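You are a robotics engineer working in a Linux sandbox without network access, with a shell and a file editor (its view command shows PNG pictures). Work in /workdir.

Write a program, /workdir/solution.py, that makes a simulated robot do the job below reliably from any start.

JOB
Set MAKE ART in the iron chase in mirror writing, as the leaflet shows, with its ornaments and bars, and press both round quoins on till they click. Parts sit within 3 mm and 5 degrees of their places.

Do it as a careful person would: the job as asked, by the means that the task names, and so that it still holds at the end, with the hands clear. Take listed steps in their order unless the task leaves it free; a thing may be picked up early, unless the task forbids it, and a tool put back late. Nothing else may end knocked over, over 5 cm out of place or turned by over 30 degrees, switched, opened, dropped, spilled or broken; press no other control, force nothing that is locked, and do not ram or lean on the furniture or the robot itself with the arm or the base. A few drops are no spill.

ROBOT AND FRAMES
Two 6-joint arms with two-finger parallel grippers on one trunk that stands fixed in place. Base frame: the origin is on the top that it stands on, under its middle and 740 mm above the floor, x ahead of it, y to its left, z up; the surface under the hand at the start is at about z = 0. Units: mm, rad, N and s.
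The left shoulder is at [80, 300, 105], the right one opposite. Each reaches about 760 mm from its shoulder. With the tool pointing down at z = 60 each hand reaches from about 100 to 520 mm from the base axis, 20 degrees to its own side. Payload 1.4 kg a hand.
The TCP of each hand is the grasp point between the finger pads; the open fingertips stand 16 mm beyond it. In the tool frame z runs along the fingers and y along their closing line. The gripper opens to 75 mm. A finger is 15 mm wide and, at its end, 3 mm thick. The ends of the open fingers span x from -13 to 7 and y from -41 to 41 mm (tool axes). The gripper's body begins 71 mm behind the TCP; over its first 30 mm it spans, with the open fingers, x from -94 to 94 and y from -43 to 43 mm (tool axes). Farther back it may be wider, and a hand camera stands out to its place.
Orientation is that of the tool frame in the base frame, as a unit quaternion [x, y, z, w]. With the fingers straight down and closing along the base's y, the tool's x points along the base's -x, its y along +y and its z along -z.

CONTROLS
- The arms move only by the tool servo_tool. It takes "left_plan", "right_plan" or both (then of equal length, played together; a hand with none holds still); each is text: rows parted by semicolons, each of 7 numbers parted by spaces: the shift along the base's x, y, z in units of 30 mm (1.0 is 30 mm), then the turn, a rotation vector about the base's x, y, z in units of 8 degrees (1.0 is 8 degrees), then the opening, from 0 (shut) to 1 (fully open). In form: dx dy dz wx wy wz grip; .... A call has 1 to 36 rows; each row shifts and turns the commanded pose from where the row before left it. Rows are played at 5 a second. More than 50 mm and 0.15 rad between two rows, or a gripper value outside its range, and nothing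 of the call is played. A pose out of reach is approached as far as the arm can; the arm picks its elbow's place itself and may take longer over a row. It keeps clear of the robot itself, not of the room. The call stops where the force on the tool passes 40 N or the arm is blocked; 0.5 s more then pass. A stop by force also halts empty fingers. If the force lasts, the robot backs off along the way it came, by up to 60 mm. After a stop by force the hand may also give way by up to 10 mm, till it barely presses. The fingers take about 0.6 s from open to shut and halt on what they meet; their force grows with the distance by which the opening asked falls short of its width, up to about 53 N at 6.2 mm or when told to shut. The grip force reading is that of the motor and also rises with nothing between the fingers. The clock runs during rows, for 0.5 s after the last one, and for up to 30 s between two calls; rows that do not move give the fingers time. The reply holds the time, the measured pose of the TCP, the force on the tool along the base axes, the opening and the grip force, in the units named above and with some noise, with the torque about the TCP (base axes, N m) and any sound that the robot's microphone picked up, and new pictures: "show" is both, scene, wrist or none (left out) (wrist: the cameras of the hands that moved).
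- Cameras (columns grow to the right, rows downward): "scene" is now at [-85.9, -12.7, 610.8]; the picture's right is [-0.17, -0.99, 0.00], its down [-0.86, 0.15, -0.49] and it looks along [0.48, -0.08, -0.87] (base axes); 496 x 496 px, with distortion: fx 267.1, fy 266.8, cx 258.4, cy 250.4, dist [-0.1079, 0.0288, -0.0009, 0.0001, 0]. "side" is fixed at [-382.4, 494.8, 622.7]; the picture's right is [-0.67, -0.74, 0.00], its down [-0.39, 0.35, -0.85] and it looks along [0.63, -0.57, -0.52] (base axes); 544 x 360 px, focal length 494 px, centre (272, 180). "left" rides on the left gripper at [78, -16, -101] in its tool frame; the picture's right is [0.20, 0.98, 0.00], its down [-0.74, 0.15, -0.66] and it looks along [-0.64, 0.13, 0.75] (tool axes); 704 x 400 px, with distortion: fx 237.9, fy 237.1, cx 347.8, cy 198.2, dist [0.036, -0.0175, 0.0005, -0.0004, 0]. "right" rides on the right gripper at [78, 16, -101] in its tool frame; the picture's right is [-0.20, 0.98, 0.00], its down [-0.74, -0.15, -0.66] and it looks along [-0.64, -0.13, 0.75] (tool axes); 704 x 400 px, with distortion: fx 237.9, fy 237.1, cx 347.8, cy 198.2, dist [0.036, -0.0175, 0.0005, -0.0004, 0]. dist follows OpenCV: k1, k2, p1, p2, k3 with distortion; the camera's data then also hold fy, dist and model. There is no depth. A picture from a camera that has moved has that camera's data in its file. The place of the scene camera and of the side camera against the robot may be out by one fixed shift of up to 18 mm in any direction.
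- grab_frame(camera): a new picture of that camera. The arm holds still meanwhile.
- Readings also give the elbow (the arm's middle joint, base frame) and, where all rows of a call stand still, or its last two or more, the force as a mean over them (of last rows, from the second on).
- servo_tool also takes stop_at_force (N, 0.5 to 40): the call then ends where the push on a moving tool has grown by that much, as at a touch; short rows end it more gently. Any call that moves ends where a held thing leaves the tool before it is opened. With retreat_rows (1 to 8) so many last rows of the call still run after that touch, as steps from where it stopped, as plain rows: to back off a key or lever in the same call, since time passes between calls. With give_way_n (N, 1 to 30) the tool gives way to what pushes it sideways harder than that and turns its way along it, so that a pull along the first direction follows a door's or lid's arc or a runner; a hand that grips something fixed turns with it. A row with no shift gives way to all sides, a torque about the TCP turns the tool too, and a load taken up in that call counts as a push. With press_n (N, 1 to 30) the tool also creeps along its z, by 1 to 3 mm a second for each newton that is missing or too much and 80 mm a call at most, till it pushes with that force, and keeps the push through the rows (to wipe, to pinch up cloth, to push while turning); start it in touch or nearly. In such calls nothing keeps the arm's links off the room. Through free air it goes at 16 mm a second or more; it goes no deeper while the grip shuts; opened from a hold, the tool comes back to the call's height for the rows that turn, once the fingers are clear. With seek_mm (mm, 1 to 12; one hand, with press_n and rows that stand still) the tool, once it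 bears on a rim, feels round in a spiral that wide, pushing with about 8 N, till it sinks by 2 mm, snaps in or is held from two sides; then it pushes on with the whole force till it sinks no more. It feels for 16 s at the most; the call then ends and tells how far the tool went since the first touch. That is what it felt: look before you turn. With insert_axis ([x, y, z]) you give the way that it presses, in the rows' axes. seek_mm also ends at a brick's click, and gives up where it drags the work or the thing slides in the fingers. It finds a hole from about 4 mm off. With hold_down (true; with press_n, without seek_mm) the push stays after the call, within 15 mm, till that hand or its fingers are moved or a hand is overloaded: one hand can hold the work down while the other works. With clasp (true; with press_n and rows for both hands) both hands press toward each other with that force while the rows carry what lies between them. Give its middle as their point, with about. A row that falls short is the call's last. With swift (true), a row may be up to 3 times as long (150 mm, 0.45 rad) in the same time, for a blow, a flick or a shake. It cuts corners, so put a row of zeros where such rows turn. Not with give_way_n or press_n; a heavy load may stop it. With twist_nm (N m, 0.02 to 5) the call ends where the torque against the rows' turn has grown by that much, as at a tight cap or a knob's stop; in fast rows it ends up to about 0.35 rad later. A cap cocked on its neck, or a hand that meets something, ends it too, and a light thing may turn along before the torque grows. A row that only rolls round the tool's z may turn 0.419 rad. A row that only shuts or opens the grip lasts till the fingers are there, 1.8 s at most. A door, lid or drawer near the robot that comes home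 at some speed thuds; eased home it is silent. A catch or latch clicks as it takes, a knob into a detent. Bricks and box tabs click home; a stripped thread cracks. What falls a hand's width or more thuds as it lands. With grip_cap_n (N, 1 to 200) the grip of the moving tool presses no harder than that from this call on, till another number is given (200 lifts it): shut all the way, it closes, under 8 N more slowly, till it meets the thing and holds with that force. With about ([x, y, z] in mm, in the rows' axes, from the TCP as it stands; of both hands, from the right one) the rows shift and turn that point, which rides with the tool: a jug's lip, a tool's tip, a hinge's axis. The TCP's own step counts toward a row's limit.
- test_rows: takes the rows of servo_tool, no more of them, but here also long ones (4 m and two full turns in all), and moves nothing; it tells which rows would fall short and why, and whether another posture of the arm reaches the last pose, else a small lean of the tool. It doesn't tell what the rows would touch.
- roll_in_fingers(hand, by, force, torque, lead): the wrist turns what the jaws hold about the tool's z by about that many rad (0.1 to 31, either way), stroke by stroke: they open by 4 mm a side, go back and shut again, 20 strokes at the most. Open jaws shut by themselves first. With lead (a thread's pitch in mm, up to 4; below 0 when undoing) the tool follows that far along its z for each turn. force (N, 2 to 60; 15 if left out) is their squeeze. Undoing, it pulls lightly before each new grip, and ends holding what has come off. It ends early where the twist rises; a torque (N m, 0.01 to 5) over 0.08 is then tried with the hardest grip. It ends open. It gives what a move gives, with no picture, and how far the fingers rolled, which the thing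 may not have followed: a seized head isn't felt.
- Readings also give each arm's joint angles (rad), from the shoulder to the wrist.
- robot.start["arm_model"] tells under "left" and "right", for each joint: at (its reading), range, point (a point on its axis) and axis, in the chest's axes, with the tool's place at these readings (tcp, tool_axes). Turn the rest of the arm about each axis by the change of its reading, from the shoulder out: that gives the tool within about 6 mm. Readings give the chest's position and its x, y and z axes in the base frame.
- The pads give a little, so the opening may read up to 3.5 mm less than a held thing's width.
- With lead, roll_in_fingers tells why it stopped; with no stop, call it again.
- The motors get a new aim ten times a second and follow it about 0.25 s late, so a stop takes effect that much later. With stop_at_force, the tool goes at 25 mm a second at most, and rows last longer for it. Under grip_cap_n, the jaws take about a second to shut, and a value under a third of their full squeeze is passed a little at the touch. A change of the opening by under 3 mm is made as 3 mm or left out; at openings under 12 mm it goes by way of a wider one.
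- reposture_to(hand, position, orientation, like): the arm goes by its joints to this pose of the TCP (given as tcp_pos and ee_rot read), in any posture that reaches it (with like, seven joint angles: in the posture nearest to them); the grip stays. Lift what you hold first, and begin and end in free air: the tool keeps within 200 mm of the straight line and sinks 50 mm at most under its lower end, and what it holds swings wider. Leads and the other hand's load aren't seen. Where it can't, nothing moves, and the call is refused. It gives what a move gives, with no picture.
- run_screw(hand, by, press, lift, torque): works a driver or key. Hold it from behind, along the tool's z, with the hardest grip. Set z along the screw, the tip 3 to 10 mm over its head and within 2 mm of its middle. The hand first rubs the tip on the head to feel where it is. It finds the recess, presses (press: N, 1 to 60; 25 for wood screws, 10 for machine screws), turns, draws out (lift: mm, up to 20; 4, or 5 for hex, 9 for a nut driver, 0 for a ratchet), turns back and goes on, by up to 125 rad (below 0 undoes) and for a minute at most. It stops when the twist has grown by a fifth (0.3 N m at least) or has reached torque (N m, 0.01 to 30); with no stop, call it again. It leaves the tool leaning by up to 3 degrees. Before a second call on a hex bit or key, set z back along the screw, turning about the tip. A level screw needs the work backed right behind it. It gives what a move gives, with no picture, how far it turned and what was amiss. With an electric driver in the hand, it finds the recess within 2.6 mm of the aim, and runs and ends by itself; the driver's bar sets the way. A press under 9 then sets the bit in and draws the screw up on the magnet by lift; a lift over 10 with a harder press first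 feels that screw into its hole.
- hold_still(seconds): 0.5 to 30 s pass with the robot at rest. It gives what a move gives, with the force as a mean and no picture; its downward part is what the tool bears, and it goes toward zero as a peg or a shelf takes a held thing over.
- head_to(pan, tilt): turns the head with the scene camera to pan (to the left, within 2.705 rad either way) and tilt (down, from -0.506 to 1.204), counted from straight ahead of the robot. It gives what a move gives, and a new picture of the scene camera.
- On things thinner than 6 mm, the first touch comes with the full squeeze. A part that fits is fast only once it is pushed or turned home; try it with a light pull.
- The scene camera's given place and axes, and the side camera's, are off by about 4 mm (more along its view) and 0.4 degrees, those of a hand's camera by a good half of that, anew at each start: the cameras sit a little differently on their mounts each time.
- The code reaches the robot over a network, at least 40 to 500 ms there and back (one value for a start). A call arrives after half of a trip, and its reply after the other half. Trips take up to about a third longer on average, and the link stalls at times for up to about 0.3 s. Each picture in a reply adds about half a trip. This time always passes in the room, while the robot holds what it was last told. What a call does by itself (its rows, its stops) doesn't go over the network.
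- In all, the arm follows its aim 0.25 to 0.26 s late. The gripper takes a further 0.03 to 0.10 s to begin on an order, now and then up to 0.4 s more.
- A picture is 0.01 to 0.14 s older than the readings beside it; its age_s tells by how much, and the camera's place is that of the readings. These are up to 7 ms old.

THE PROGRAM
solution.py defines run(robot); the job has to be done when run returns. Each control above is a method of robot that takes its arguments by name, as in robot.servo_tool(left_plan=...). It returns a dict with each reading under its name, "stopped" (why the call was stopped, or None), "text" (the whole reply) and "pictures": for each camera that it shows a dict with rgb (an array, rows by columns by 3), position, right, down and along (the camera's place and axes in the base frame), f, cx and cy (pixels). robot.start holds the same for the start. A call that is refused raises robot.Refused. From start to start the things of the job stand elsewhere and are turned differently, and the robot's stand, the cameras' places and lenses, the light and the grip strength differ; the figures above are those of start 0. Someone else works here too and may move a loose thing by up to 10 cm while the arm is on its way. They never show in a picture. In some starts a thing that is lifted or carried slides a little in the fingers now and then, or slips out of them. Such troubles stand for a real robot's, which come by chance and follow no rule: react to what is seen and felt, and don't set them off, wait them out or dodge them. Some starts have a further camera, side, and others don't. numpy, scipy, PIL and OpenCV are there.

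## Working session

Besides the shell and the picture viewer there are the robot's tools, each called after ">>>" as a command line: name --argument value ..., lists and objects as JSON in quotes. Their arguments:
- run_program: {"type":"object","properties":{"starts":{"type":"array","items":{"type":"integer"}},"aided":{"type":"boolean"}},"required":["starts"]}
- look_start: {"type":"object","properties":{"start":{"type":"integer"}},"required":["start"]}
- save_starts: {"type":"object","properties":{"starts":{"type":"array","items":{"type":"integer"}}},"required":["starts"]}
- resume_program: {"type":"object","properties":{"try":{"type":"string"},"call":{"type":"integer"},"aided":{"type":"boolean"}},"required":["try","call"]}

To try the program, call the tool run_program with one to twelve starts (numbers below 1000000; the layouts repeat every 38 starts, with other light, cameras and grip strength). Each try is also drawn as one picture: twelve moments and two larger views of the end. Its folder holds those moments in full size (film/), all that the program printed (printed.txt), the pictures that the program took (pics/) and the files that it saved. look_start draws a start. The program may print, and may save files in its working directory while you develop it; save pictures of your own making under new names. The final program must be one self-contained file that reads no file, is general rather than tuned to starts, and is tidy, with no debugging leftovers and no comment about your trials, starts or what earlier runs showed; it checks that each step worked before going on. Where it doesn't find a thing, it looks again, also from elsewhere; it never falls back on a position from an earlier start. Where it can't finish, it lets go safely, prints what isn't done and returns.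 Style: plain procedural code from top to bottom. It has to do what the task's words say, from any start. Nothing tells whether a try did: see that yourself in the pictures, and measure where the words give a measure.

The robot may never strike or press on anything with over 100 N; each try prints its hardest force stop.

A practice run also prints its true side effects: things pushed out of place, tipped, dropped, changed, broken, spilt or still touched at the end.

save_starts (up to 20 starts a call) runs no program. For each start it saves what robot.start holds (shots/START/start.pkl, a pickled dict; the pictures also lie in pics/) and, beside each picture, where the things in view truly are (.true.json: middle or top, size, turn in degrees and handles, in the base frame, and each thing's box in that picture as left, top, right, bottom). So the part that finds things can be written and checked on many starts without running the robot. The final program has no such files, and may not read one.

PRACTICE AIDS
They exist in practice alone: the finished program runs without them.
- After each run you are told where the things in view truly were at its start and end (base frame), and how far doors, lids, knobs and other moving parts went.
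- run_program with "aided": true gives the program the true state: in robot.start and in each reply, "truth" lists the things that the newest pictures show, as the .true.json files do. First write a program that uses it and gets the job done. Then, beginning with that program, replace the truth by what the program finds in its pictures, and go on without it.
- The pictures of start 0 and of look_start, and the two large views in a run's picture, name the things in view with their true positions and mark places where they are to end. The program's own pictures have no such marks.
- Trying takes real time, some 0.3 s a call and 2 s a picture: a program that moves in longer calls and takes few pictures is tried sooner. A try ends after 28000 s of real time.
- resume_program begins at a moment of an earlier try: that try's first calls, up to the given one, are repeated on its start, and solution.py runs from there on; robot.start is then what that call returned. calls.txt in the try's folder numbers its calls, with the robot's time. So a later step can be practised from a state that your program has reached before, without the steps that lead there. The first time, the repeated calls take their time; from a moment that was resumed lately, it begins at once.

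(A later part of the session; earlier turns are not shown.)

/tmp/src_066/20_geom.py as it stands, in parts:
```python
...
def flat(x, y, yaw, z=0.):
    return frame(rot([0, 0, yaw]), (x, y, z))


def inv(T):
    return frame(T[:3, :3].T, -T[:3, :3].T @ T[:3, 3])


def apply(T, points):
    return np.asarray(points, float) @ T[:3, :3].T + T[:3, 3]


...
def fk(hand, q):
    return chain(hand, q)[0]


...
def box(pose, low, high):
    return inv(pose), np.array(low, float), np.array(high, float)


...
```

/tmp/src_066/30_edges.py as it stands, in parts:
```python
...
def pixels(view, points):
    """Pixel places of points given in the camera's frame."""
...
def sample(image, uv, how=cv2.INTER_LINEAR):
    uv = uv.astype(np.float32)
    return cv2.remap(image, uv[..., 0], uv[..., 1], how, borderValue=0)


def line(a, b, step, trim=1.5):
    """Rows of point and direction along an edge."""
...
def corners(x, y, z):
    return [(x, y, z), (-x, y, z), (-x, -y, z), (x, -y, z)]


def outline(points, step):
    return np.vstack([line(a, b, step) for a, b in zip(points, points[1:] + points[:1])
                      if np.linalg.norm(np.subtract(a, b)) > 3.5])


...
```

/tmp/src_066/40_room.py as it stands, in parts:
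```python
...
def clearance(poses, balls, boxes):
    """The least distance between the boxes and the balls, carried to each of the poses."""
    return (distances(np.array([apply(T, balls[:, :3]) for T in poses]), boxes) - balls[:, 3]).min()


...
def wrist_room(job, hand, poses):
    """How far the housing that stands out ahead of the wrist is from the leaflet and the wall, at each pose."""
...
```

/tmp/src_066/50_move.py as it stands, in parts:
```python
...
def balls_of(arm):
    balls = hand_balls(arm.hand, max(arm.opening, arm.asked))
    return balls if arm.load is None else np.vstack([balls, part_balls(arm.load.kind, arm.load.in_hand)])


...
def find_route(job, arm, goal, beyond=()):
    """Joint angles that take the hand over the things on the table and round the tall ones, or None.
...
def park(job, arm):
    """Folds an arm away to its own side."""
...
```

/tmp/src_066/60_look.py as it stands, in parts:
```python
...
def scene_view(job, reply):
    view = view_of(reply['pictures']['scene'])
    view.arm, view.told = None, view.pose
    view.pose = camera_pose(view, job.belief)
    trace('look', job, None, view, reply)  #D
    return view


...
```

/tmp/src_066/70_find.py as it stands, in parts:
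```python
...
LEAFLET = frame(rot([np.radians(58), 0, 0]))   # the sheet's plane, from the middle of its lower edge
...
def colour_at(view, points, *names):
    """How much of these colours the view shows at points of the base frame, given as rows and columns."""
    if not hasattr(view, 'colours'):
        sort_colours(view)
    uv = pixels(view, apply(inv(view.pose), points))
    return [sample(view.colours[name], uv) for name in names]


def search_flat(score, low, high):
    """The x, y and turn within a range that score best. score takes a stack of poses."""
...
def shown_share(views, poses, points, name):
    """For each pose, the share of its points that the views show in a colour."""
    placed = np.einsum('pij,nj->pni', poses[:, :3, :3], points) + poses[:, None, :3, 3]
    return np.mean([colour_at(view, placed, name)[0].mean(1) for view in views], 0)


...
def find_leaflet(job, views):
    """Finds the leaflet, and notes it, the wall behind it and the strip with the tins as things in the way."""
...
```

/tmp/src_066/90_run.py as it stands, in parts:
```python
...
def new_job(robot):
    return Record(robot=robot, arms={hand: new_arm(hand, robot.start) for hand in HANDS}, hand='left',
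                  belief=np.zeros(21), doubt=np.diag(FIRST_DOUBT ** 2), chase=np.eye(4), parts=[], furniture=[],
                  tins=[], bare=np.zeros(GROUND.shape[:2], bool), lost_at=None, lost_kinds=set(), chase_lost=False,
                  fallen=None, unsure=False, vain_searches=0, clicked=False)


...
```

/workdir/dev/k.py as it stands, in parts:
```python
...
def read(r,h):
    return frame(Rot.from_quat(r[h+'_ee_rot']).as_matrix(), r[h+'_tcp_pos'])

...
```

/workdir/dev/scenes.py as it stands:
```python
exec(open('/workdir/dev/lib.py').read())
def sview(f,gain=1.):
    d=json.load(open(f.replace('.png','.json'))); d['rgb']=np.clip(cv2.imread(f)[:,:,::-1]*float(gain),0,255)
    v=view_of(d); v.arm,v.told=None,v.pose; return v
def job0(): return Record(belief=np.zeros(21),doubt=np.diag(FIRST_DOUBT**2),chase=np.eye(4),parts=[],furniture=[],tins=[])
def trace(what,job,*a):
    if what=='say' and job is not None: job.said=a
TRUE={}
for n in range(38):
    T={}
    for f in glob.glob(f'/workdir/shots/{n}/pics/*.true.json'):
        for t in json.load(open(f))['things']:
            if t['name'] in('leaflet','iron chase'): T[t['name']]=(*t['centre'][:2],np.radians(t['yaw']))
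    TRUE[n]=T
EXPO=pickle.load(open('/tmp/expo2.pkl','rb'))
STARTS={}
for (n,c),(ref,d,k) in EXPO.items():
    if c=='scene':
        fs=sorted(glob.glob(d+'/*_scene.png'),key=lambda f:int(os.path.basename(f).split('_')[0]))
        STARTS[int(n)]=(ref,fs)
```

```bash
cd /workdir; cat > /tmp/t2.py <<'E'
exec(open('/workdir/dev/scenes.py').read())
from multiprocessing import Pool
cv2.setNumThreads(1)
def one(n):
    r=[]
    for f in STARTS[n][1][:2]:
        job=job0(); find_leaflet(job,[sview(f)]); r.append(np.r_[job.said[1],job.said[2]])
    return n,np.array(r)
if __name__=='__main__':
    R=dict(Pool(2).map(one,list(STARTS))); pickle.dump(R,open('/tmp/old_leaf.pkl','wb'))
E
OMP_NUM_THREADS=1 OPENBLAS_NUM_THREADS=1 timeout 570 python3 /tmp/t2.py; cat > /tmp/t3.py <<'E'
exec(open('/workdir/dev/scenes.py').read())
R=pickle.load(open('/tmp/old_leaf.pkl','rb'))
REF={k:np.median([R[n][1,:3] for n in R if n%38==k and n!=4055],0) for k in range(38)}
pickle.dump(REF,open('/tmp/ref_leaf.pkl','wb'))
for k in range(38):
    e=np.array([[ (inv(flat(*REF[k]))@flat(*r[:3]))[:2,3] for r in R[n]] for n in R if n%38==k])
    t=TRUE[k].get('leaflet')
    print(k,REF[k],len(e),'start',np.abs(e[:,0]).max(0),'parked',np.abs(e[:,1]).max(0),'min score',np.min([R[n][:,3] for n in R if n%38==k],0), '' if t is None else (inv(flat(*t))@flat(*REF[k]))[:2,3])
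E
python3 /tmp/t3.py
```

```text
0 [523.21 -50.03  -1.57] 8 start [13.17 14.48] parked [11.54 11.47] min score [1.11 1.12] 
1 [496.81 297.58  -1.56] 9 start [14.12 10.13] parked [13.55  9.73] min score [1.13 1.13] 
2 [561.04 -36.39  -1.55] 7 start [6.06 9.82] parked [ 5.66 11.26] min score [1.15 1.2 ] 
3 [561.97  72.39  -1.59] 9 start [19.21 14.52] parked [19.12 14.48] min score [1.11 1.12] [ -5.9  -85.14]
4 [ 423.72 -156.77   -2.33] 6 start [9.11 9.61] parked [11.49 15.21] min score [0.99 1.12] [ -3.61 -87.28]
5 [504.41 229.46  -1.62] 6 start [9.85 8.87] parked [9.61 8.22] min score [1.18 1.14] 
6 [ 566.68 -183.53   -1.64] 5 start [11.54 16.76] parked [16.16 15.74] min score [1.02 1.12] [ -0.2  -75.52]
7 [ 546.29 -196.58   -1.55] 5 start [12.63 19.01] parked [ 9.6 16.4] min score [0.94 1.17] [ -0.48 -87.75]
8 [ 553.6  -111.52   -1.48] 5 start [22.23 27.34] parked [17.59 25.91] min score [1.1  1.14] 
9 [537.59 -49.86  -1.66] 6 start [11.73  6.29] parked [12.26  9.2 ] min score [1.12 1.13] 
10 [ 537.89 -176.5    -1.6 ] 6 start [14.56 23.75] parked [13.28 17.41] min score [0.98 1.16] [  1.02 -87.11]
11 [463.02 -81.74  -2.24] 7 start [ 7.35 10.67] parked [ 4.67 10.55] min score [1.15 1.15] [ -6.27 -84.83]
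12 [ 562.29 -260.66   -1.68] 6 start [ 6.98 20.56] parked [11.37 21.42] min score [0.91 1.01] [ -1.74 -82.34]
13 [551.85 -44.73  -1.57] 6 start [11.58 14.53] parked [11.64 13.66] min score [1.11 1.13] 
14 [ 572.25 -167.13   -1.63] 7 start [ 6.17 14.31] parked [ 5.4  16.99] min score [1.04 1.23] [  1.41 -81.79]
15 [ 578.39 -353.58   -1.57] 5 start [ 3.93 17.2 ] parked [ 2.5  15.43] min score [1.19 1.19] 
16 [564.33 -52.08  -1.57] 5 start [12.27 12.19] parked [12.7  12.05] min score [1.19 1.21] 
17 [ 574.1  -361.55   -1.59] 6 start [21.72 11.  ] parked [26.82 13.08] min score [1.1  1.12] 
18 [556.49 -39.88  -1.56] 5 start [7.49 3.17] parked [16.18  7.01] min score [1.14 0.82] 
19 [634.84 -56.75  -0.89] 5 start [ 9.88 16.4 ] parked [13.39 17.93] min score [1.12 1.14] 
20 [ 373.76 -168.61   -2.4 ] 6 start [11.51 15.13] parked [12.27 15.15] min score [1.1  1.13] [ -3.81 -91.28]
21 [498.55 251.63  -1.53] 5 start [ 9.63 20.52] parked [ 9.23 20.65] min score [1.14 1.15] 
22 [566.17 -87.63  -1.55] 5 start [13.35 25.31] parked [16.45 26.11] min score [1.11 1.11] 
23 [ 558.91 -236.69   -1.65] 5 start [11.98 10.99] parked [12.28  9.86] min score [0.93 1.26] [  0.43 -82.26]
24 [ 567.76 -121.02   -1.62] 6 start [11.15 22.83] parked [10.58 16.92] min score [1.13 1.11] 
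25 [502.82 -20.14  -1.6 ] 6 start [9.72 9.45] parked [ 9.73 10.33] min score [1.12 1.06] 
26 [537.68 -55.24  -1.58] 9 start [12.17 23.25] parked [12.48 20.97] min score [1.06 1.08] 
27 [559.79 -86.39  -1.54] 6 start [543.82 235.44] parked [369.12 275.91] min score [0.17 0.3 ] 
28 [560.56  26.18  -1.54] 12 start [ 9.65 12.85] parked [ 9.34 12.61] min score [1.1  1.12] 
29 [ 508.02 -101.96   -1.58] 11 start [15.81 15.87] parked [10.8  14.75] min score [1.05 1.14] 
30 [548.41 -18.47  -1.54] 6 start [21.3  19.95] parked [20.   19.24] min score [1.11 1.09] 
31 [ 577.93 -129.81   -1.56] 5 start [14.2  13.07] parked [ 8.02 14.39] min score [1.06 1.1 ] 
32 [ 449.39 -117.88   -2.25] 5 start [24.11 22.69] parked [10.71 22.64] min score [1.04 1.1 ] [ -2.69 -83.97]
33 [ 558.78 -192.55   -1.64] 5 start [ 4.92 10.58] parked [4.19 9.45] min score [1.07 1.28] [  1.91 -83.24]
34 [580.83 107.6   -1.55] 4 start [18.83  7.39] parked [19.22  8.26] min score [1.12 1.13] [  0.07 -76.18]
35 [566.12 -80.35  -1.57] 4 start [21.77 18.25] parked [15.22 13.58] min score [1.1  1.13] 
36 [ 577.94 -262.02   -1.59] 7 start [11.33 18.78] parked [13.17 20.45] min score [1.14 1.12] 
37 [552.62  96.68  -1.65] 4 start [ 7.46 12.24] parked [ 8.76 11.09] min score [1.05 1.14] [  1.4  -92.61]
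```

>>> save_starts --starts '[4060,4055,4032,2072,4039]'

```text
shots/4060: start.pkl, pics/000_scene.true.json, pics/000_right.true.json, pics/000_left.true.json, pics/000_side.true.json
shots/4055: start.pkl, pics/000_scene.true.json, pics/000_right.true.json, pics/000_left.true.json, pics/000_side.true.json
shots/4032: start.pkl, pics/000_scene.true.json, pics/000_right.true.json, pics/000_left.true.json, pics/000_side.true.json
shots/2072: start.pkl, pics/000_scene.true.json, pics/000_right.true.json, pics/000_left.true.json, pics/000_side.true.json
shots/4039: start.pkl, pics/000_scene.true.json, pics/000_right.true.json, pics/000_left.true.json, pics/000_side.true.json
```

```bash
cd /workdir; cat > /tmp/t4.py <<'E'
exec(open('/workdir/dev/scenes.py').read())
REF=pickle.load(open('/tmp/ref_leaf.pkl','rb'))
class Fake:
    def test_rows(self,**k): return {'text':''}
def furn(place):
    pose=flat(*place); return [box(pose @ LEAFLET, (-213, -5, -200), (213, 313, 0))]
def travel(job,arm,goal):
    J=find_route(job,arm,goal)
    if J is None: return False
    job.J=[arm.q]+J; return True
def rise(*a): pass
if __name__=='__main__':
  for n in list(range(38))+[4060,4032,2072,4039]:
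    st=pickle.load(open(f'/workdir/shots/{n}/start.pkl','rb')); r=Fake(); r.start=st
    job=new_job(r); find_leaflet(job,[scene_view(job,st)])
    for arm in job.arms.values():
        park(job,arm); P=[fk(arm.hand,q) for q in job.J]; b=balls_of(arm)
        c=[clearance([T],b,furn(REF[n%38])) for T in P]; w=wrist_room(Record(furniture=furn(REF[n%38])),arm.hand,P)
        if min(c)<60: print(n,arm.hand,arm.rest,'true',np.round(c)[:9],'est',np.round([clearance([T],b,job.furniture[:1]) for T in P])[:9],'wrist',w.min().round())
E
sleep 45; ls shots/4060; python3 /tmp/t4.py
```

```text
pics
start.pkl
4 right -0.6 true [25. 33. 41. 48. 56. 46. 48. 56. 51.] est [18. 26. 34. 42. 50. 38. 40. 48. 45.] wrist 61.0
11 right -0.6 true [ 31.  43.  60.  78.  97. 116. 135.] est [ 14.  24.  42.  60.  79.  98. 117.] wrist 33.0
20 right -0.9 true [-23. -14.  -4.   6.  16.  27.  39.  51.  61.] est [-27. -18.  -8.   2.  13.  24.  35.  47.  57.] wrist 13.0
32 right -0.6 true [33. 33. 34. 34. 45. 53. 55. 60. 79.] est [12. 11. 12. 15. 31. 32. 34. 40. 63.] wrist 55.0
4060 right -0.6 true [ 32.  24.  31.  50.  48.  53.  62.  81. 104.] est [ 16.  16.  27.  37.  35.  41.  59.  83. 108.] wrist 50.0
4032 right -0.6 true [25. 33. 41. 48. 56. 46. 48. 56. 51.] est [13. 20. 28. 36. 44. 37. 39. 51. 40.] wrist 61.0
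2072 right -0.9 true [-21. -13.  -5.   4.  12.  22.  32.  42.  52.] est [-20. -13.  -5.   4.  12.  22.  32.  42.  52.] wrist 9.0
4039 right -0.6 true [ 32.  44.  60.  79.  97. 116. 135.] est [ 36.  47.  63.  81.  99. 118. 137.] wrist 34.0
```

```bash
cd /workdir; cat > /tmp/t5.py <<'E'
exec(open('/workdir/dev/scenes.py').read())
def rectified(v,place):
    g=np.stack(np.meshgrid(np.arange(-240.,241),np.arange(332.,-41,-1),0.),-1)[:,:,0]
    return sample(v.rgb,pixels(v,apply(inv(v.pose)@flat(*place)@LEAFLET,g)),cv2.INTER_CUBIC)[:,:,::-1]
ims=[]
for k in (0,13,63):
    im=np.ascontiguousarray(np.clip(rectified(sview('runs/069_start4060/pics/%03d_scene.png'%k),(447,-119,-2.286)),0,255).astype(np.uint8))
    for x in range(-200,201,50): cv2.line(im,(x+240,0),(x+240,372),(0,0,255))
    for y in range(0,301,50): cv2.line(im,(0,332-y),(480,332-y),(0,0,255))
    ims.append(im)
top=np.hstack(ims)
R=[cv2.resize(cv2.imread(f),(481,273)) for f in sorted(glob.glob('runs/069_start4060/pics/*_right.png'))[:3]]
print(sorted(glob.glob('runs/069_start4060/pics/*_right.png'))[:3])
cv2.imwrite('/tmp/a.png',np.vstack([top,np.hstack(R)]))
E
python3 /tmp/t5.py; ls runs/069_start4060/film
```

```text
['runs/069_start4060/pics/000_right.png', 'runs/069_start4060/pics/012_right.png', 'runs/069_start4060/pics/023_right.png']
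00_0s.png
01_43s.png
02_93s.png
03_136s.png
04_225s.png
05_357s.png
06_577s.png
07_713s.png
08_882s.png
09_1093s.png
10_1347s.png
11_1604s.png
```

View /tmp/a.png

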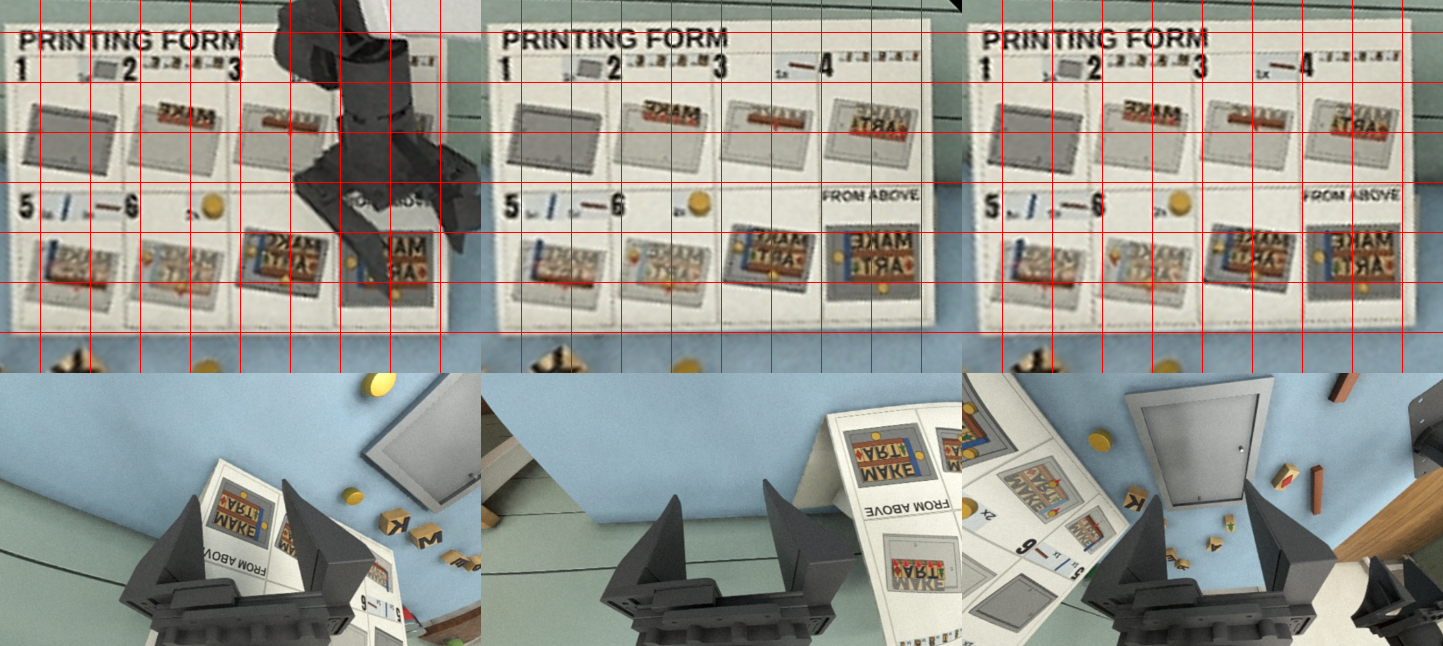

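```bash
cd /workdir; cat dev/ed.py; cat > /tmp/new1.py <<'E'
exec(open('/workdir/dev/scenes.py').read())
REF=pickle.load(open('/tmp/ref_leaf.pkl','rb'))
def sort_colours(view):
    smooth = cv2.GaussianBlur(view.rgb, (0, 0), .8)
    logs = np.log(smooth + 10)
    some = logs[::4, ::4][view.free[::4, ::4] > 0]
    some = some[some[:, 1] > np.percentile(some[:, 1], 90) - .6]
    order = np.argsort(some[:, 2] - some[:, 0])
    table = np.median(some[order[int(.82 * len(order)):int(.96 * len(order))]], 0)
    ink = cv2.GaussianBlur(np.clip((cv2.dilate(logs[..., 2], np.ones((31, 31))) - logs[..., 2] - .1) / .3, 0, 1), (0, 0), 1.5)
    glare = (smooth[..., 2] > 245) & (table[2] > np.log(255))
    if glare.any():
        table = table[0] + np.array([0, .15, .23])
    logs -= table
    logs[glare] = logs[glare][:, :1]
    light, warm, red = logs[..., 0], logs[..., 0] - logs[..., 2], logs[..., 0] - logs[..., 1]
    colours = {'table': (abs(warm) < .11) & (abs(red) < .1) & (light > -.8),
               'iron': (abs(warm - .23) < .12) & (abs(red - .13) < .07) & (light > -.8) & (light < .1),
               'paper': (abs(warm - .25) < .17) & ((red > .11) | (view.rgb[..., 0] > 240)) & (light > .05),
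               'block': (warm > .5) & (red > .35 * warm) & (red < .51 * warm),
               'long bar': (warm > .65) & (red > .52 * warm) & (red < .68 * warm),
               'side bar': warm < -.35,
               'quoin': (warm > .8) & (red > .15 * warm) & (red < .34 * warm),
               'diamond': (warm > .7) & (red > .68 * warm),
               'tree': red < .3 * warm - .2,
               'relief': np.exp(light - np.maximum(0, red - .35)), 'ink': ink,
               'seen': np.ones_like(light)}
    view.colours = {name: (mask * view.free).astype(np.float32) for name, mask in colours.items()}
if __name__=='__main__':
    ims=[]
    for n,k,g in ((4055,1,1),(4055,8,1),(3068,1,1),(4060,0,1),(4060,0,1.7),(2043,1,1.15)):
        v=sview(STARTS[n][1][k],g); sort_colours(v); c=v.colours
        ims.append(cv2.resize(np.vstack([v.rgb[:,:,::-1],np.dstack([c['table'],c['iron'],c['paper']])*255,np.dstack([c['ink']]*3)*255,np.dstack([c['side bar']+c['long bar'],c['quoin']+c['block'],c['block']+c['long bar']])*255]),None,fx=.6,fy=.6,interpolation=cv2.INTER_AREA))
    cv2.imwrite('/tmp/a.png',np.clip(np.hstack(ims),0,255).astype(np.uint8))
E
python3 /tmp/new1.py
```

```text
def sub(path, old, new, count=1):
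    s=open(path).read(); assert old in s, (path, old); open(path,'w').write(s.replace(old,new,count))
def between(path, a, b, new):
    s=open(path).read(); i=s.index(a); j=s.index(b,i) if b else len(s); open(path,'w').write(s[:i]+new+s[j:])
```

View /tmp/a.png

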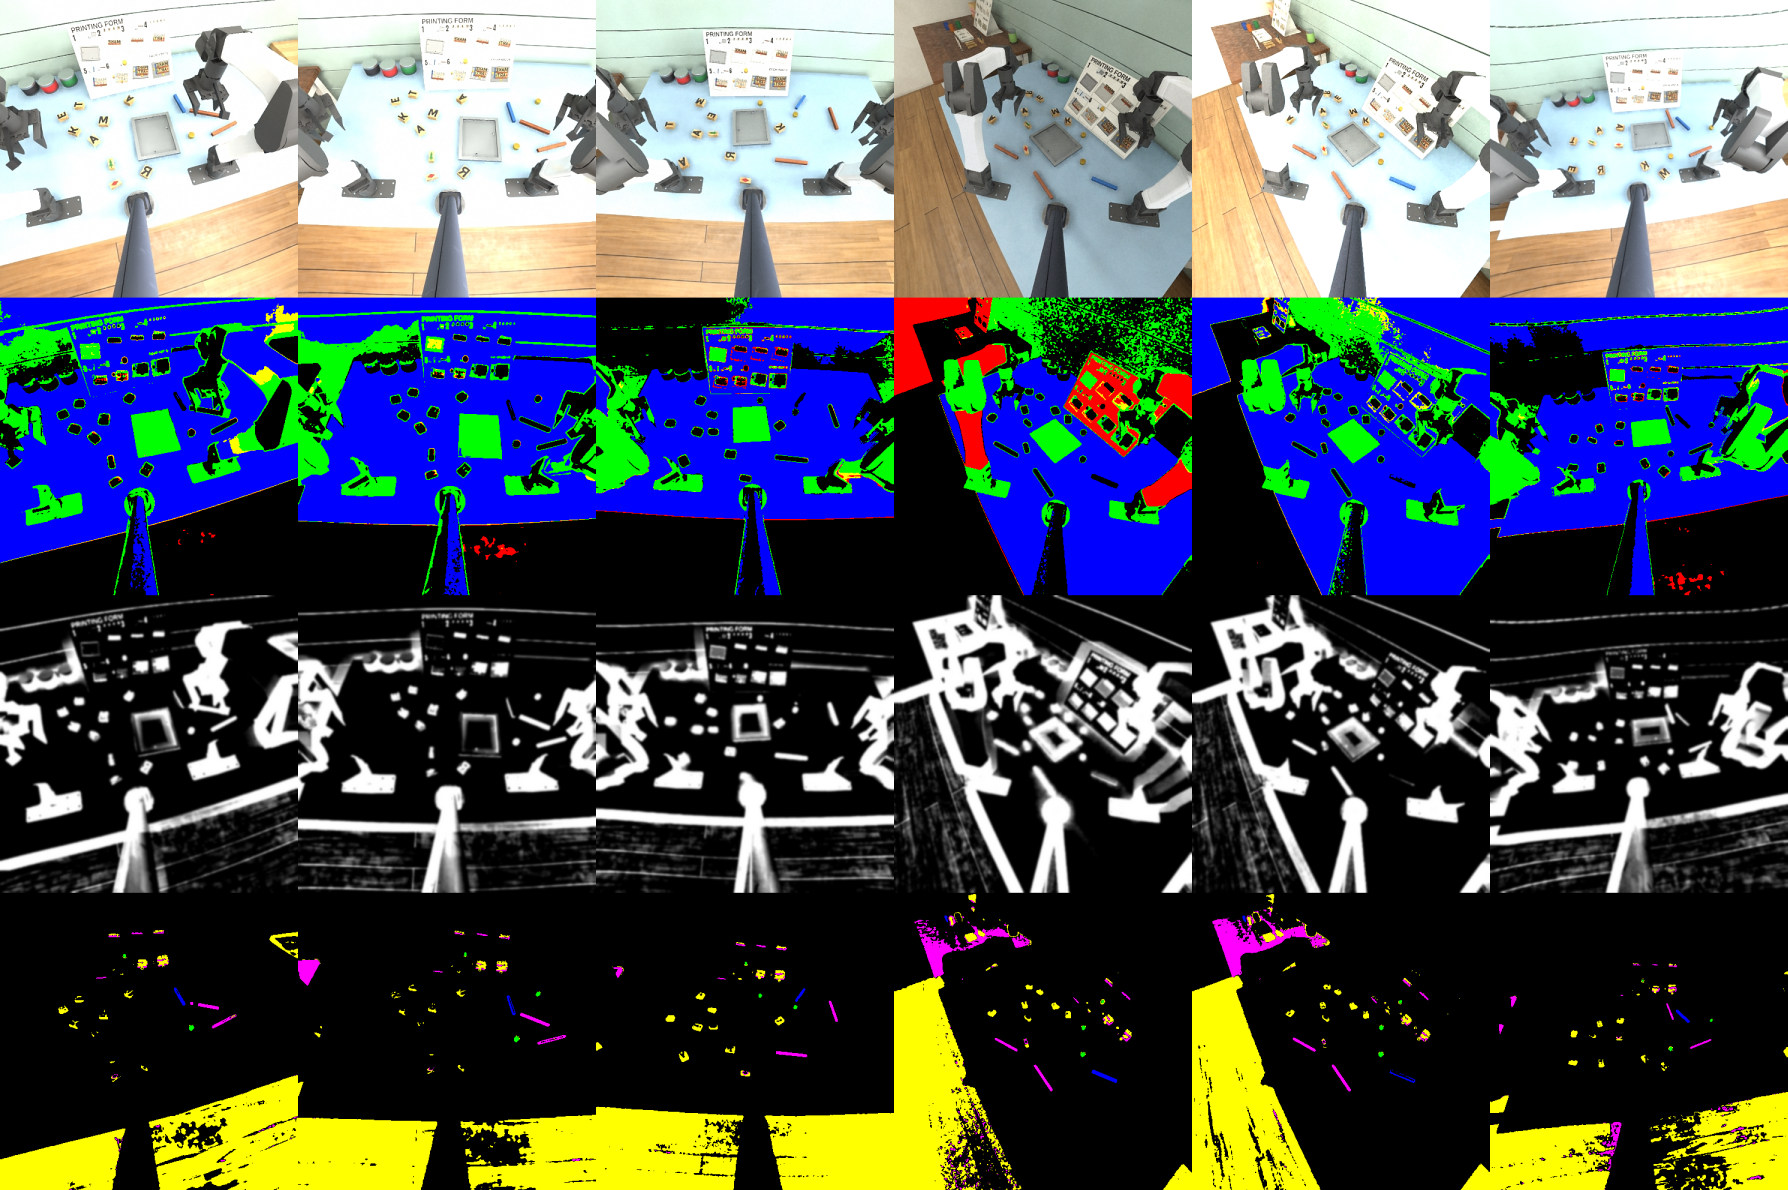

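```bash
cd /workdir; cat > /tmp/new2.py <<'E'
exec(open('/tmp/new1.py').read().split("if __name__")[0])
PRINT = np.array([(-93, 291, 108, 9), (-155, 196, 40, 27), (-40, 220, 27, 9), (61, 209, 28, 8), (163, 200, 26, 17),
         (-16, 129, 10, 10), (-150, 65, 30, 18), (-45, 60, 28, 20), (51, 72, 38, 28), (153, 68, 46, 37)])
def find_leaflet(job, views):
    rng=np.random.default_rng(0)
    marks = np.array([(x + u * a, y + v * b, 0) for x, y, a, b in PRINT for u, v in product((-.7, 0, .7), (-.5, .5))])
    grid = np.array(list(product(np.linspace(-200, 200, 17), np.linspace(15, 292, 13), (0,))))
    blanks = grid[(np.abs(grid[:, None, :2] - PRINT[:, :2]) > PRINT[:, 2:] + 8).any(2).all(1)]
    marks, blanks = apply(LEAFLET, marks), apply(LEAFLET, blanks)
    place, score = search_flat(
        lambda poses: shown_share(views, poses, marks, 'ink') - shown_share(views, poses, blanks, 'ink'),
        (200, -600, -2.7), (800, 600, -.45))
    job.said=('',place,score)
from multiprocessing import Pool
cv2.setNumThreads(1)
def one(n):
    r=[]; ref,fs=STARTS[n]
    for f,g in ((fs[0],1),(fs[1],1),(fs[0],240/ref[0]),(fs[1],240/ref[0])):
        job=job0(); find_leaflet(job,[sview(f,g)]); r.append(np.r_[job.said[1],job.said[2]])
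    return n,np.array(r)
def report(R):
    for i,name in enumerate(('start','parked','start burnt','parked burnt')):
        e=np.array([np.r_[(inv(flat(*REF[n%38]))@flat(*R[n][i,:3]))[:2,3],np.degrees(R[n][i,2]-REF[n%38][2]),R[n][i,3],n] for n in R])
        bad=np.hypot(e[:,0],e[:,1])>45
        print(name,'bad',bad.sum(),'mean',e[~bad,:3].mean(0),'sd',e[~bad,:3].std(0),'max',np.abs(e[~bad,:3]).max(0),'score',np.percentile(e[~bad,3],[0,5,50]),'bad',e[bad][:,3:].round(2).tolist())
        d=np.array([np.r_[(inv(flat(*R[n][1,:3]))@flat(*R[n][i,:3]))[:2,3],np.degrees(R[n][i,2]-R[n][1,2])] for n in R]); ok=np.hypot(d[:,0],d[:,1])<60
        print('    against parked: sd',d[ok].std(0),'max',np.abs(d[ok]).max(0))
if __name__=='__main__':
    N=sorted(STARTS)[::4]+[4055,4060,4032]
    t=time.time(); R=dict(Pool(2).map(one,N)); print(time.time()-t); report(R)
E
OMP_NUM_THREADS=1 OPENBLAS_NUM_THREADS=1 timeout 570 python3 /tmp/new2.py
```

```text
97.03790640830994
start bad 0 mean [-1.49 -1.36 -0.51] sd [6.28 7.21 1.33] max [16.53 23.64  3.82] score [0.54 0.57 0.76] bad []
    against parked: sd [1.31 1.79 0.97] max [6.8  6.17 2.98]
parked bad 0 mean [-1.34 -0.91 -0.54] sd [6.03 7.08 0.86] max [14.16 23.91  2.57] score [0.56 0.71 0.78] bad []
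    against parked: sd [0. 0. 0.] max [0. 0. 0.]
start burnt bad 1 mean [0.99 0.3  0.51] sd [6.65 7.52 1.29] max [16.83 26.18  4.06] score [0.4  0.48 0.65] bad [[0.38, 2026.0]]
    against parked: sd [1.77 1.87 1.17] max [5.51 4.96 3.58]
parked burnt bad 0 mean [1.59 0.27 0.83] sd [6.21 7.3  0.68] max [15.82 25.99  2.13] score [0.41 0.52 0.64] bad []
    against parked: sd [1.44 1.07 0.74] max [6.33 2.91 2.93]
```

```bash
cd /workdir; cat > /tmp/new3.py <<'E'
exec(open('/tmp/new2.py').read().split("if __name__")[0])
# the mean ink over well-exposed and burnt pictures, on the sheet
def rect(v,place):
    g=np.stack(np.meshgrid(np.arange(-230.,231),np.arange(332.,-21,-1),0.),-1)[:,:,0]
    return colour_at(v,apply(flat(*place)@LEAFLET,g),'ink')[0]
O=pickle.load(open('/tmp/old_leaf.pkl','rb'))
A=[];B=[]
for n in sorted(STARTS)[::3]:
    if O[n][1,3]>1.2:
        ref,fs=STARTS[n]; A.append(rect(sview(fs[1]),O[n][1,:3])); B.append(rect(sview(fs[1],240/ref[0]),O[n][1,:3]))
ims=[]
for M in (A,B):
    im=cv2.cvtColor((255*np.mean(M,0)).astype(np.uint8),cv2.COLOR_GRAY2BGR); im=cv2.resize(im,None,fx=2,fy=2)
    for x,y,a,b in PRINT: cv2.rectangle(im,(int(2*(x-a+230)),int(2*(332-y-b))),(int(2*(x+a+230)),int(2*(332-y+b))),(0,0,255))
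    for x in range(-200,201,50): cv2.putText(im,str(x),(2*(x+230)-10,700),0,.45,(0,255,0)); cv2.line(im,(2*(x+230),675),(2*(x+230),685),(0,255,0))
    for y in range(0,301,25): cv2.putText(im,str(y),(0,2*(332-y)+4),0,.45,(0,255,0))
    ims.append(im)
print(len(A)); cv2.imwrite('/tmp/a.png',np.hstack(ims))
N=sorted(STARTS)[::4]; e=np.array([np.r_[(inv(flat(*REF[n%38]))@flat(*O[n][i,:3]))[:2,3],np.degrees(O[n][i,2]-REF[n%38][2])] for n in N if n!=4055 for i in (1,)]); print('old',e.std(0),np.abs(e).max(0))
E
python3 /tmp/new3.py
```

```text
Traceback (most recent call last):
  File "/tmp/new3.py", line 1, in <module>
    exec(open('/tmp/new2.py').read().split("if __name__")[0])
    ~~~~^^^^^^^^^^^^^^^^^^^^^^^^^^^^^^^^^^^^^^^^^^^^^^^^^^^^^
  File "<string>", line 1
    exec(open('/tmp/new1.py').read().split("
                                           ^
SyntaxError: unterminated string literal (detected at line 1)
```

View /tmp/a.png

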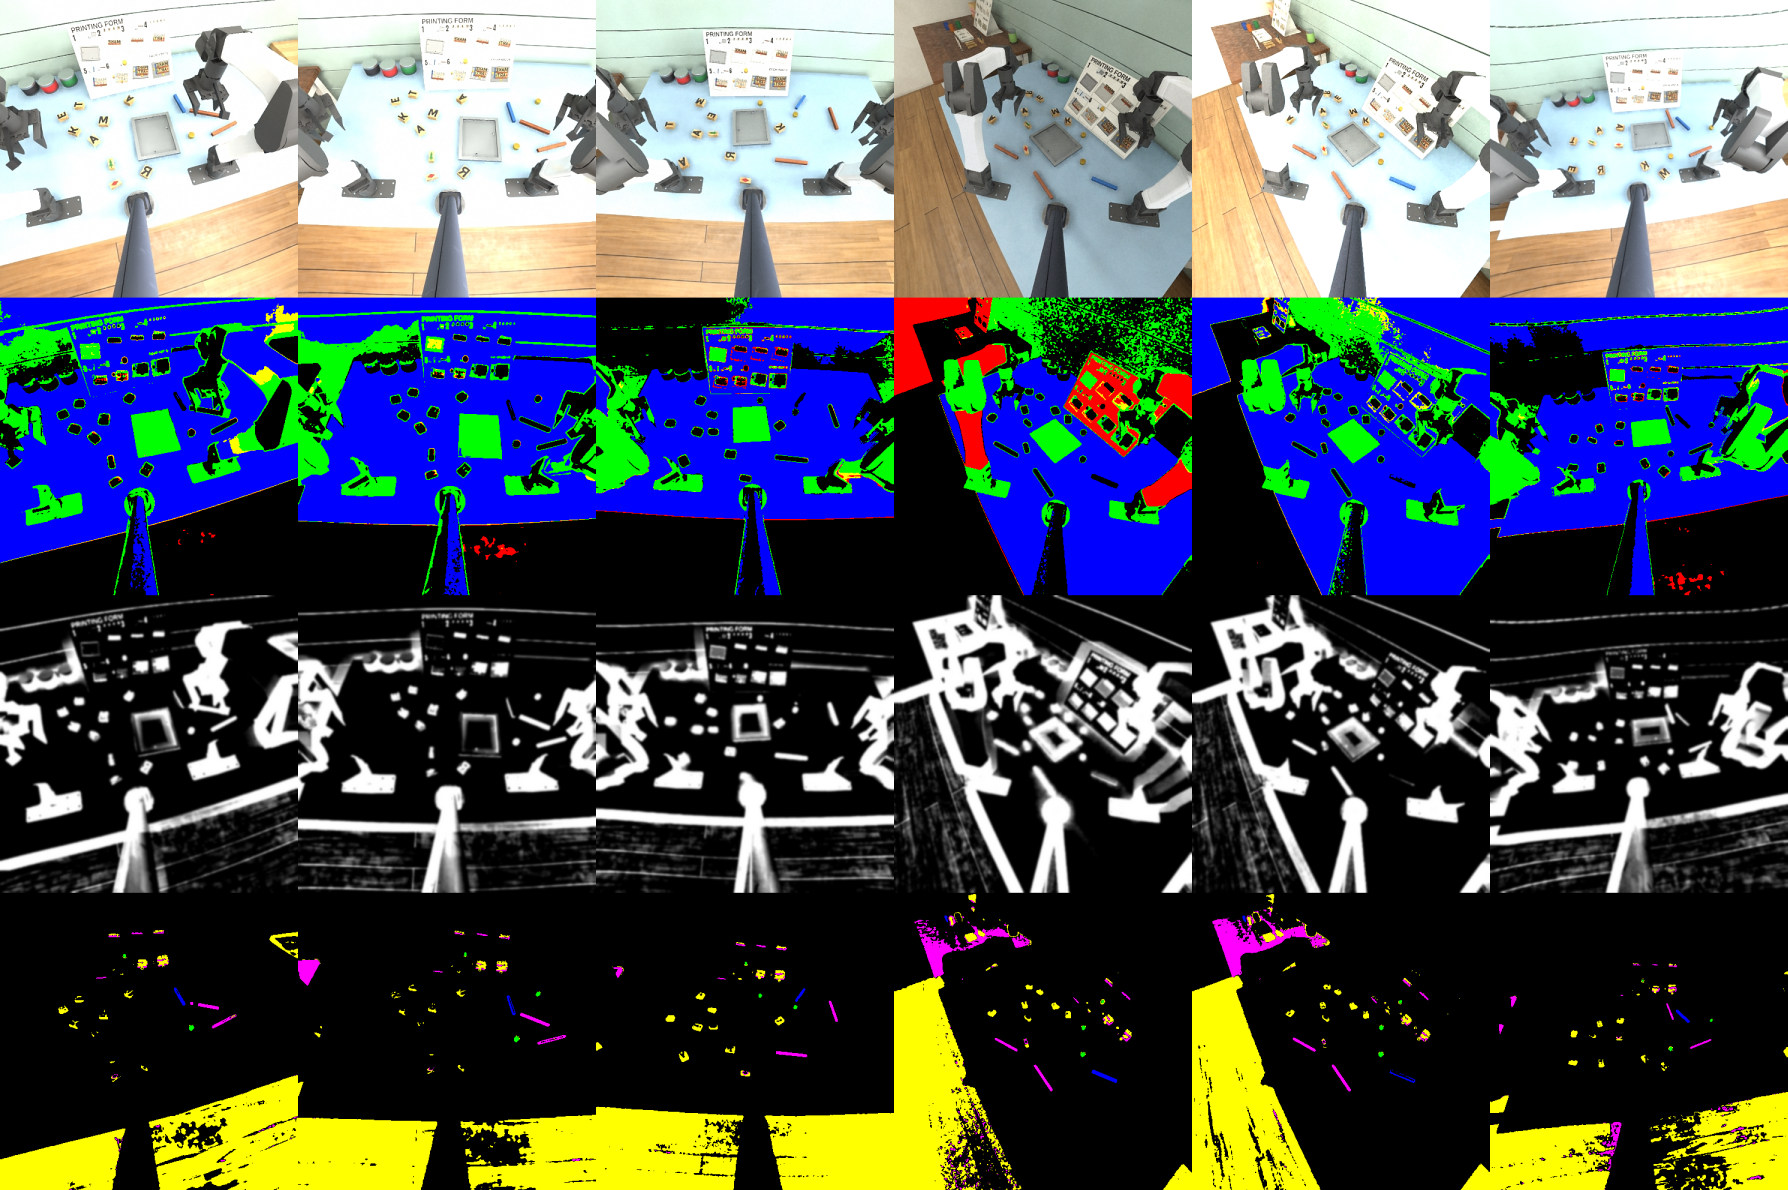

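```bash
cd /workdir; sed -i '1s/.*/exec(open("\/tmp\/new2.py").read().rsplit("if __name__",1)[0])/' /tmp/new3.py; python3 /tmp/new3.py
```

```text
63
old [6.85 6.81 0.79] [19.22 25.91  3.  ]
```

View /tmp/a.png

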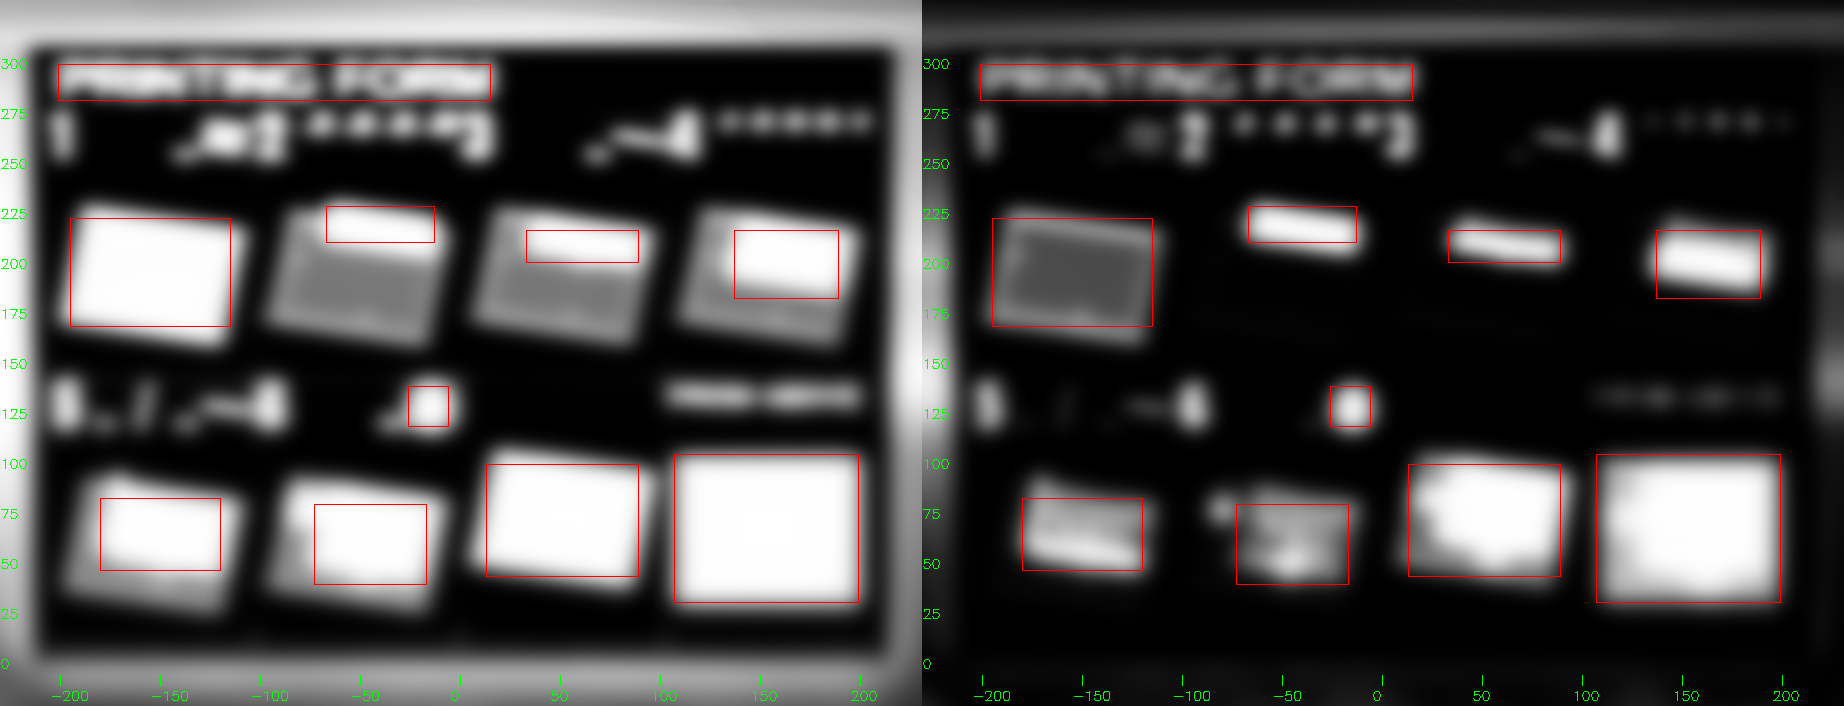

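```bash
cd /workdir; cat > /tmp/new4.py <<'E'
exec(open("/tmp/new2.py").read().rsplit("if __name__",1)[0])
MARKS = ((-190, 10, 291), (-185, -125, 196), (-60, -20, 218), (40, 85, 208), (140, 188, 201), (-172, -128, 62),
         (-62, -28, 58), (28, 80, 86), (28, 80, 58), (125, 190, 88), (125, 190, 48),
         (-199, -198, 265), (-95, -94, 264), (9, 10, 264), (113, 114, 264), (-197, -196, 130), (-95, -94, 130), (-15, -14, 128))
BLANKS = ((35, 200, 291), (-200, 200, 240), (-200, 200, 151), (-200, -10, 106), (10, 95, 125), (-200, 200, 16),
          (-103,-102,203),(0,1,207),(105,106,205),(-102,-101,55),(-2,-1,62),(-180,-179,266),(40,41,262),(-70,-50,130))
def strokes(rows,step): return apply(LEAFLET,np.array([(x,y,0) for a,b,y in rows for x in np.linspace(a,b,int((b-a)/step)+1)]))
marks,blanks=strokes(MARKS,20),strokes(BLANKS,30)
def sheet(x, y, step): return apply(LEAFLET, outline(corners(x, y, 0), step)[:, :3] + (0, 156, 0))
edge, around = sheet(205, 151, 40), sheet(218, 164, 40)
WB,WP=float(sys.argv[1]),float(sys.argv[2])
def score_of(views): return lambda poses: shown_share(views, poses, marks, 'ink') - WB*shown_share(views, poses, blanks, 'ink') + (WP*(shown_share(views, poses, edge, 'paper')-shown_share(views, poses, around, 'paper')) if WP else 0)
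def one(n):
    r=[]; ref,fs=STARTS[n]
    for f,g in ((fs[0],1),(fs[1],1),(fs[0],240/ref[0]),(fs[1],240/ref[0])):
        sc=score_of([sview(f,g)]); p,s=search_flat(sc,(200, -600, -2.7), (800, 600, -.45))
        s2=search_flat(lambda P: sc(P)-5*(np.linalg.norm(P[:,:2,3]-REF[n%38][:2],axis=1)<50),(200, -600, -2.7), (800, 600, -.45))[1] if f==fs[0] else 0
        r.append(np.r_[p,s,s2])
    return n,np.array(r)
if __name__=='__main__':
    N=sorted(STARTS)[::6]+[4055,4060,4032,2026]
    t=time.time(); R=dict(Pool(2).map(one,N)); print(time.time()-t,len(marks),len(blanks)); report(R)
    print('false',np.percentile([R[n][[0,2],4] for n in R],[50,90,100],axis=0).T); print(R[4055],R[4060])
E
export OMP_NUM_THREADS=1 OPENBLAS_NUM_THREADS=1; timeout 280 python3 /tmp/new4.py 1 0; timeout 280 python3 /tmp/new4.py 1.3 0.5
```

```text
68.91065239906311 50 66
start bad 0 mean [-1.26  3.21 -0.03] sd [5.97 8.02 0.89] max [12.65 27.74  2.62] score [0.64 0.66 0.88] bad []
    against parked: sd [1.49 1.41 0.5 ] max [7.63 6.39 2.02]
parked bad 0 mean [-1.11  3.59 -0.13] sd [5.57 7.97 0.69] max [12.47 29.31  1.73] score [0.54 0.8  0.89] bad []
    against parked: sd [0. 0. 0.] max [0. 0. 0.]
start burnt bad 2 mean [-0.83  3.72 -0.07] sd [6.15 8.47 0.89] max [12.96 31.57  1.66] score [0.48 0.55 0.69] bad [[0.4, 2028.0], [0.42, 2026.0]]
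    against parked: sd [1.52 1.41 0.49] max [6.22 3.87 1.07]
parked burnt bad 0 mean [-0.52  3.45  0.08] sd [6.03 8.46 0.97] max [14.16 31.37  2.96] score [0.33 0.44 0.69] bad []
    against parked: sd [1.23 1.   0.59] max [3.91 3.13 2.  ]
false [[0.56 0.59 0.63]
 [0.42 0.47 0.53]]
[[573.24 -76.2   -1.52   0.64   0.4 ]
 [573.23 -75.86  -1.51   0.63   0.  ]
 [573.15 -76.19  -1.52   0.63   0.39]
 [573.08 -75.95  -1.52   0.61   0.  ]] [[ 454.15 -106.32   -2.29    0.7     0.51]
 [ 454.25 -116.27   -2.26    0.89    0.  ]
 [ 455.2  -109.01   -2.27    0.61    0.35]
 [ 453.97 -117.17   -2.25    0.75    0.  ]]
109.95853567123413 50 66
start bad 0 mean [-0.96  1.39  0.05] sd [5.54 7.67 0.86] max [11.53 26.08  2.05] score [0.64 0.91 1.31] bad []
    against parked: sd [2.3  1.77 0.79] max [8.95 6.22 2.72]
parked bad 0 mean [-0.84  0.8  -0.1 ] sd [5.43 7.75 0.76] max [12.3  26.17  2.02] score [0.64 0.87 1.35] bad []
    against parked: sd [0. 0. 0.] max [0. 0. 0.]
start burnt bad 1 mean [-0.99  4.53  0.16] sd [6.16 8.02 1.6 ] max [15.72 30.18  4.59] score [0.35 0.52 0.71] bad [[0.38, 2028.0]]
    against parked: sd [3.46 2.59 1.54] max [16.75  9.02  4.89]
parked burnt bad 0 mean [-0.55  4.46  0.4 ] sd [6.33 8.2  1.35] max [13.29 30.82  3.46] score [0.33 0.44 0.72] bad []
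    against parked: sd [2.61 2.66 1.26] max [7.07 8.52 3.61]
false [[0.78 0.83 0.85]
 [0.39 0.53 0.7 ]]
[[573.32 -76.07  -1.52   0.64   0.36]
 [574.92 -73.94  -1.53   0.64   0.  ]
 [573.5  -76.1   -1.52   0.63   0.36]
 [575.52 -74.29  -1.53   0.63   0.  ]] [[ 450.94 -109.08   -2.28    0.96    0.7 ]
 [ 450.39 -119.97   -2.23    1.32    0.  ]
 [ 459.71 -106.     -2.31    0.58    0.39]
 [ 456.98 -121.43   -2.26    0.82    0.  ]]
```

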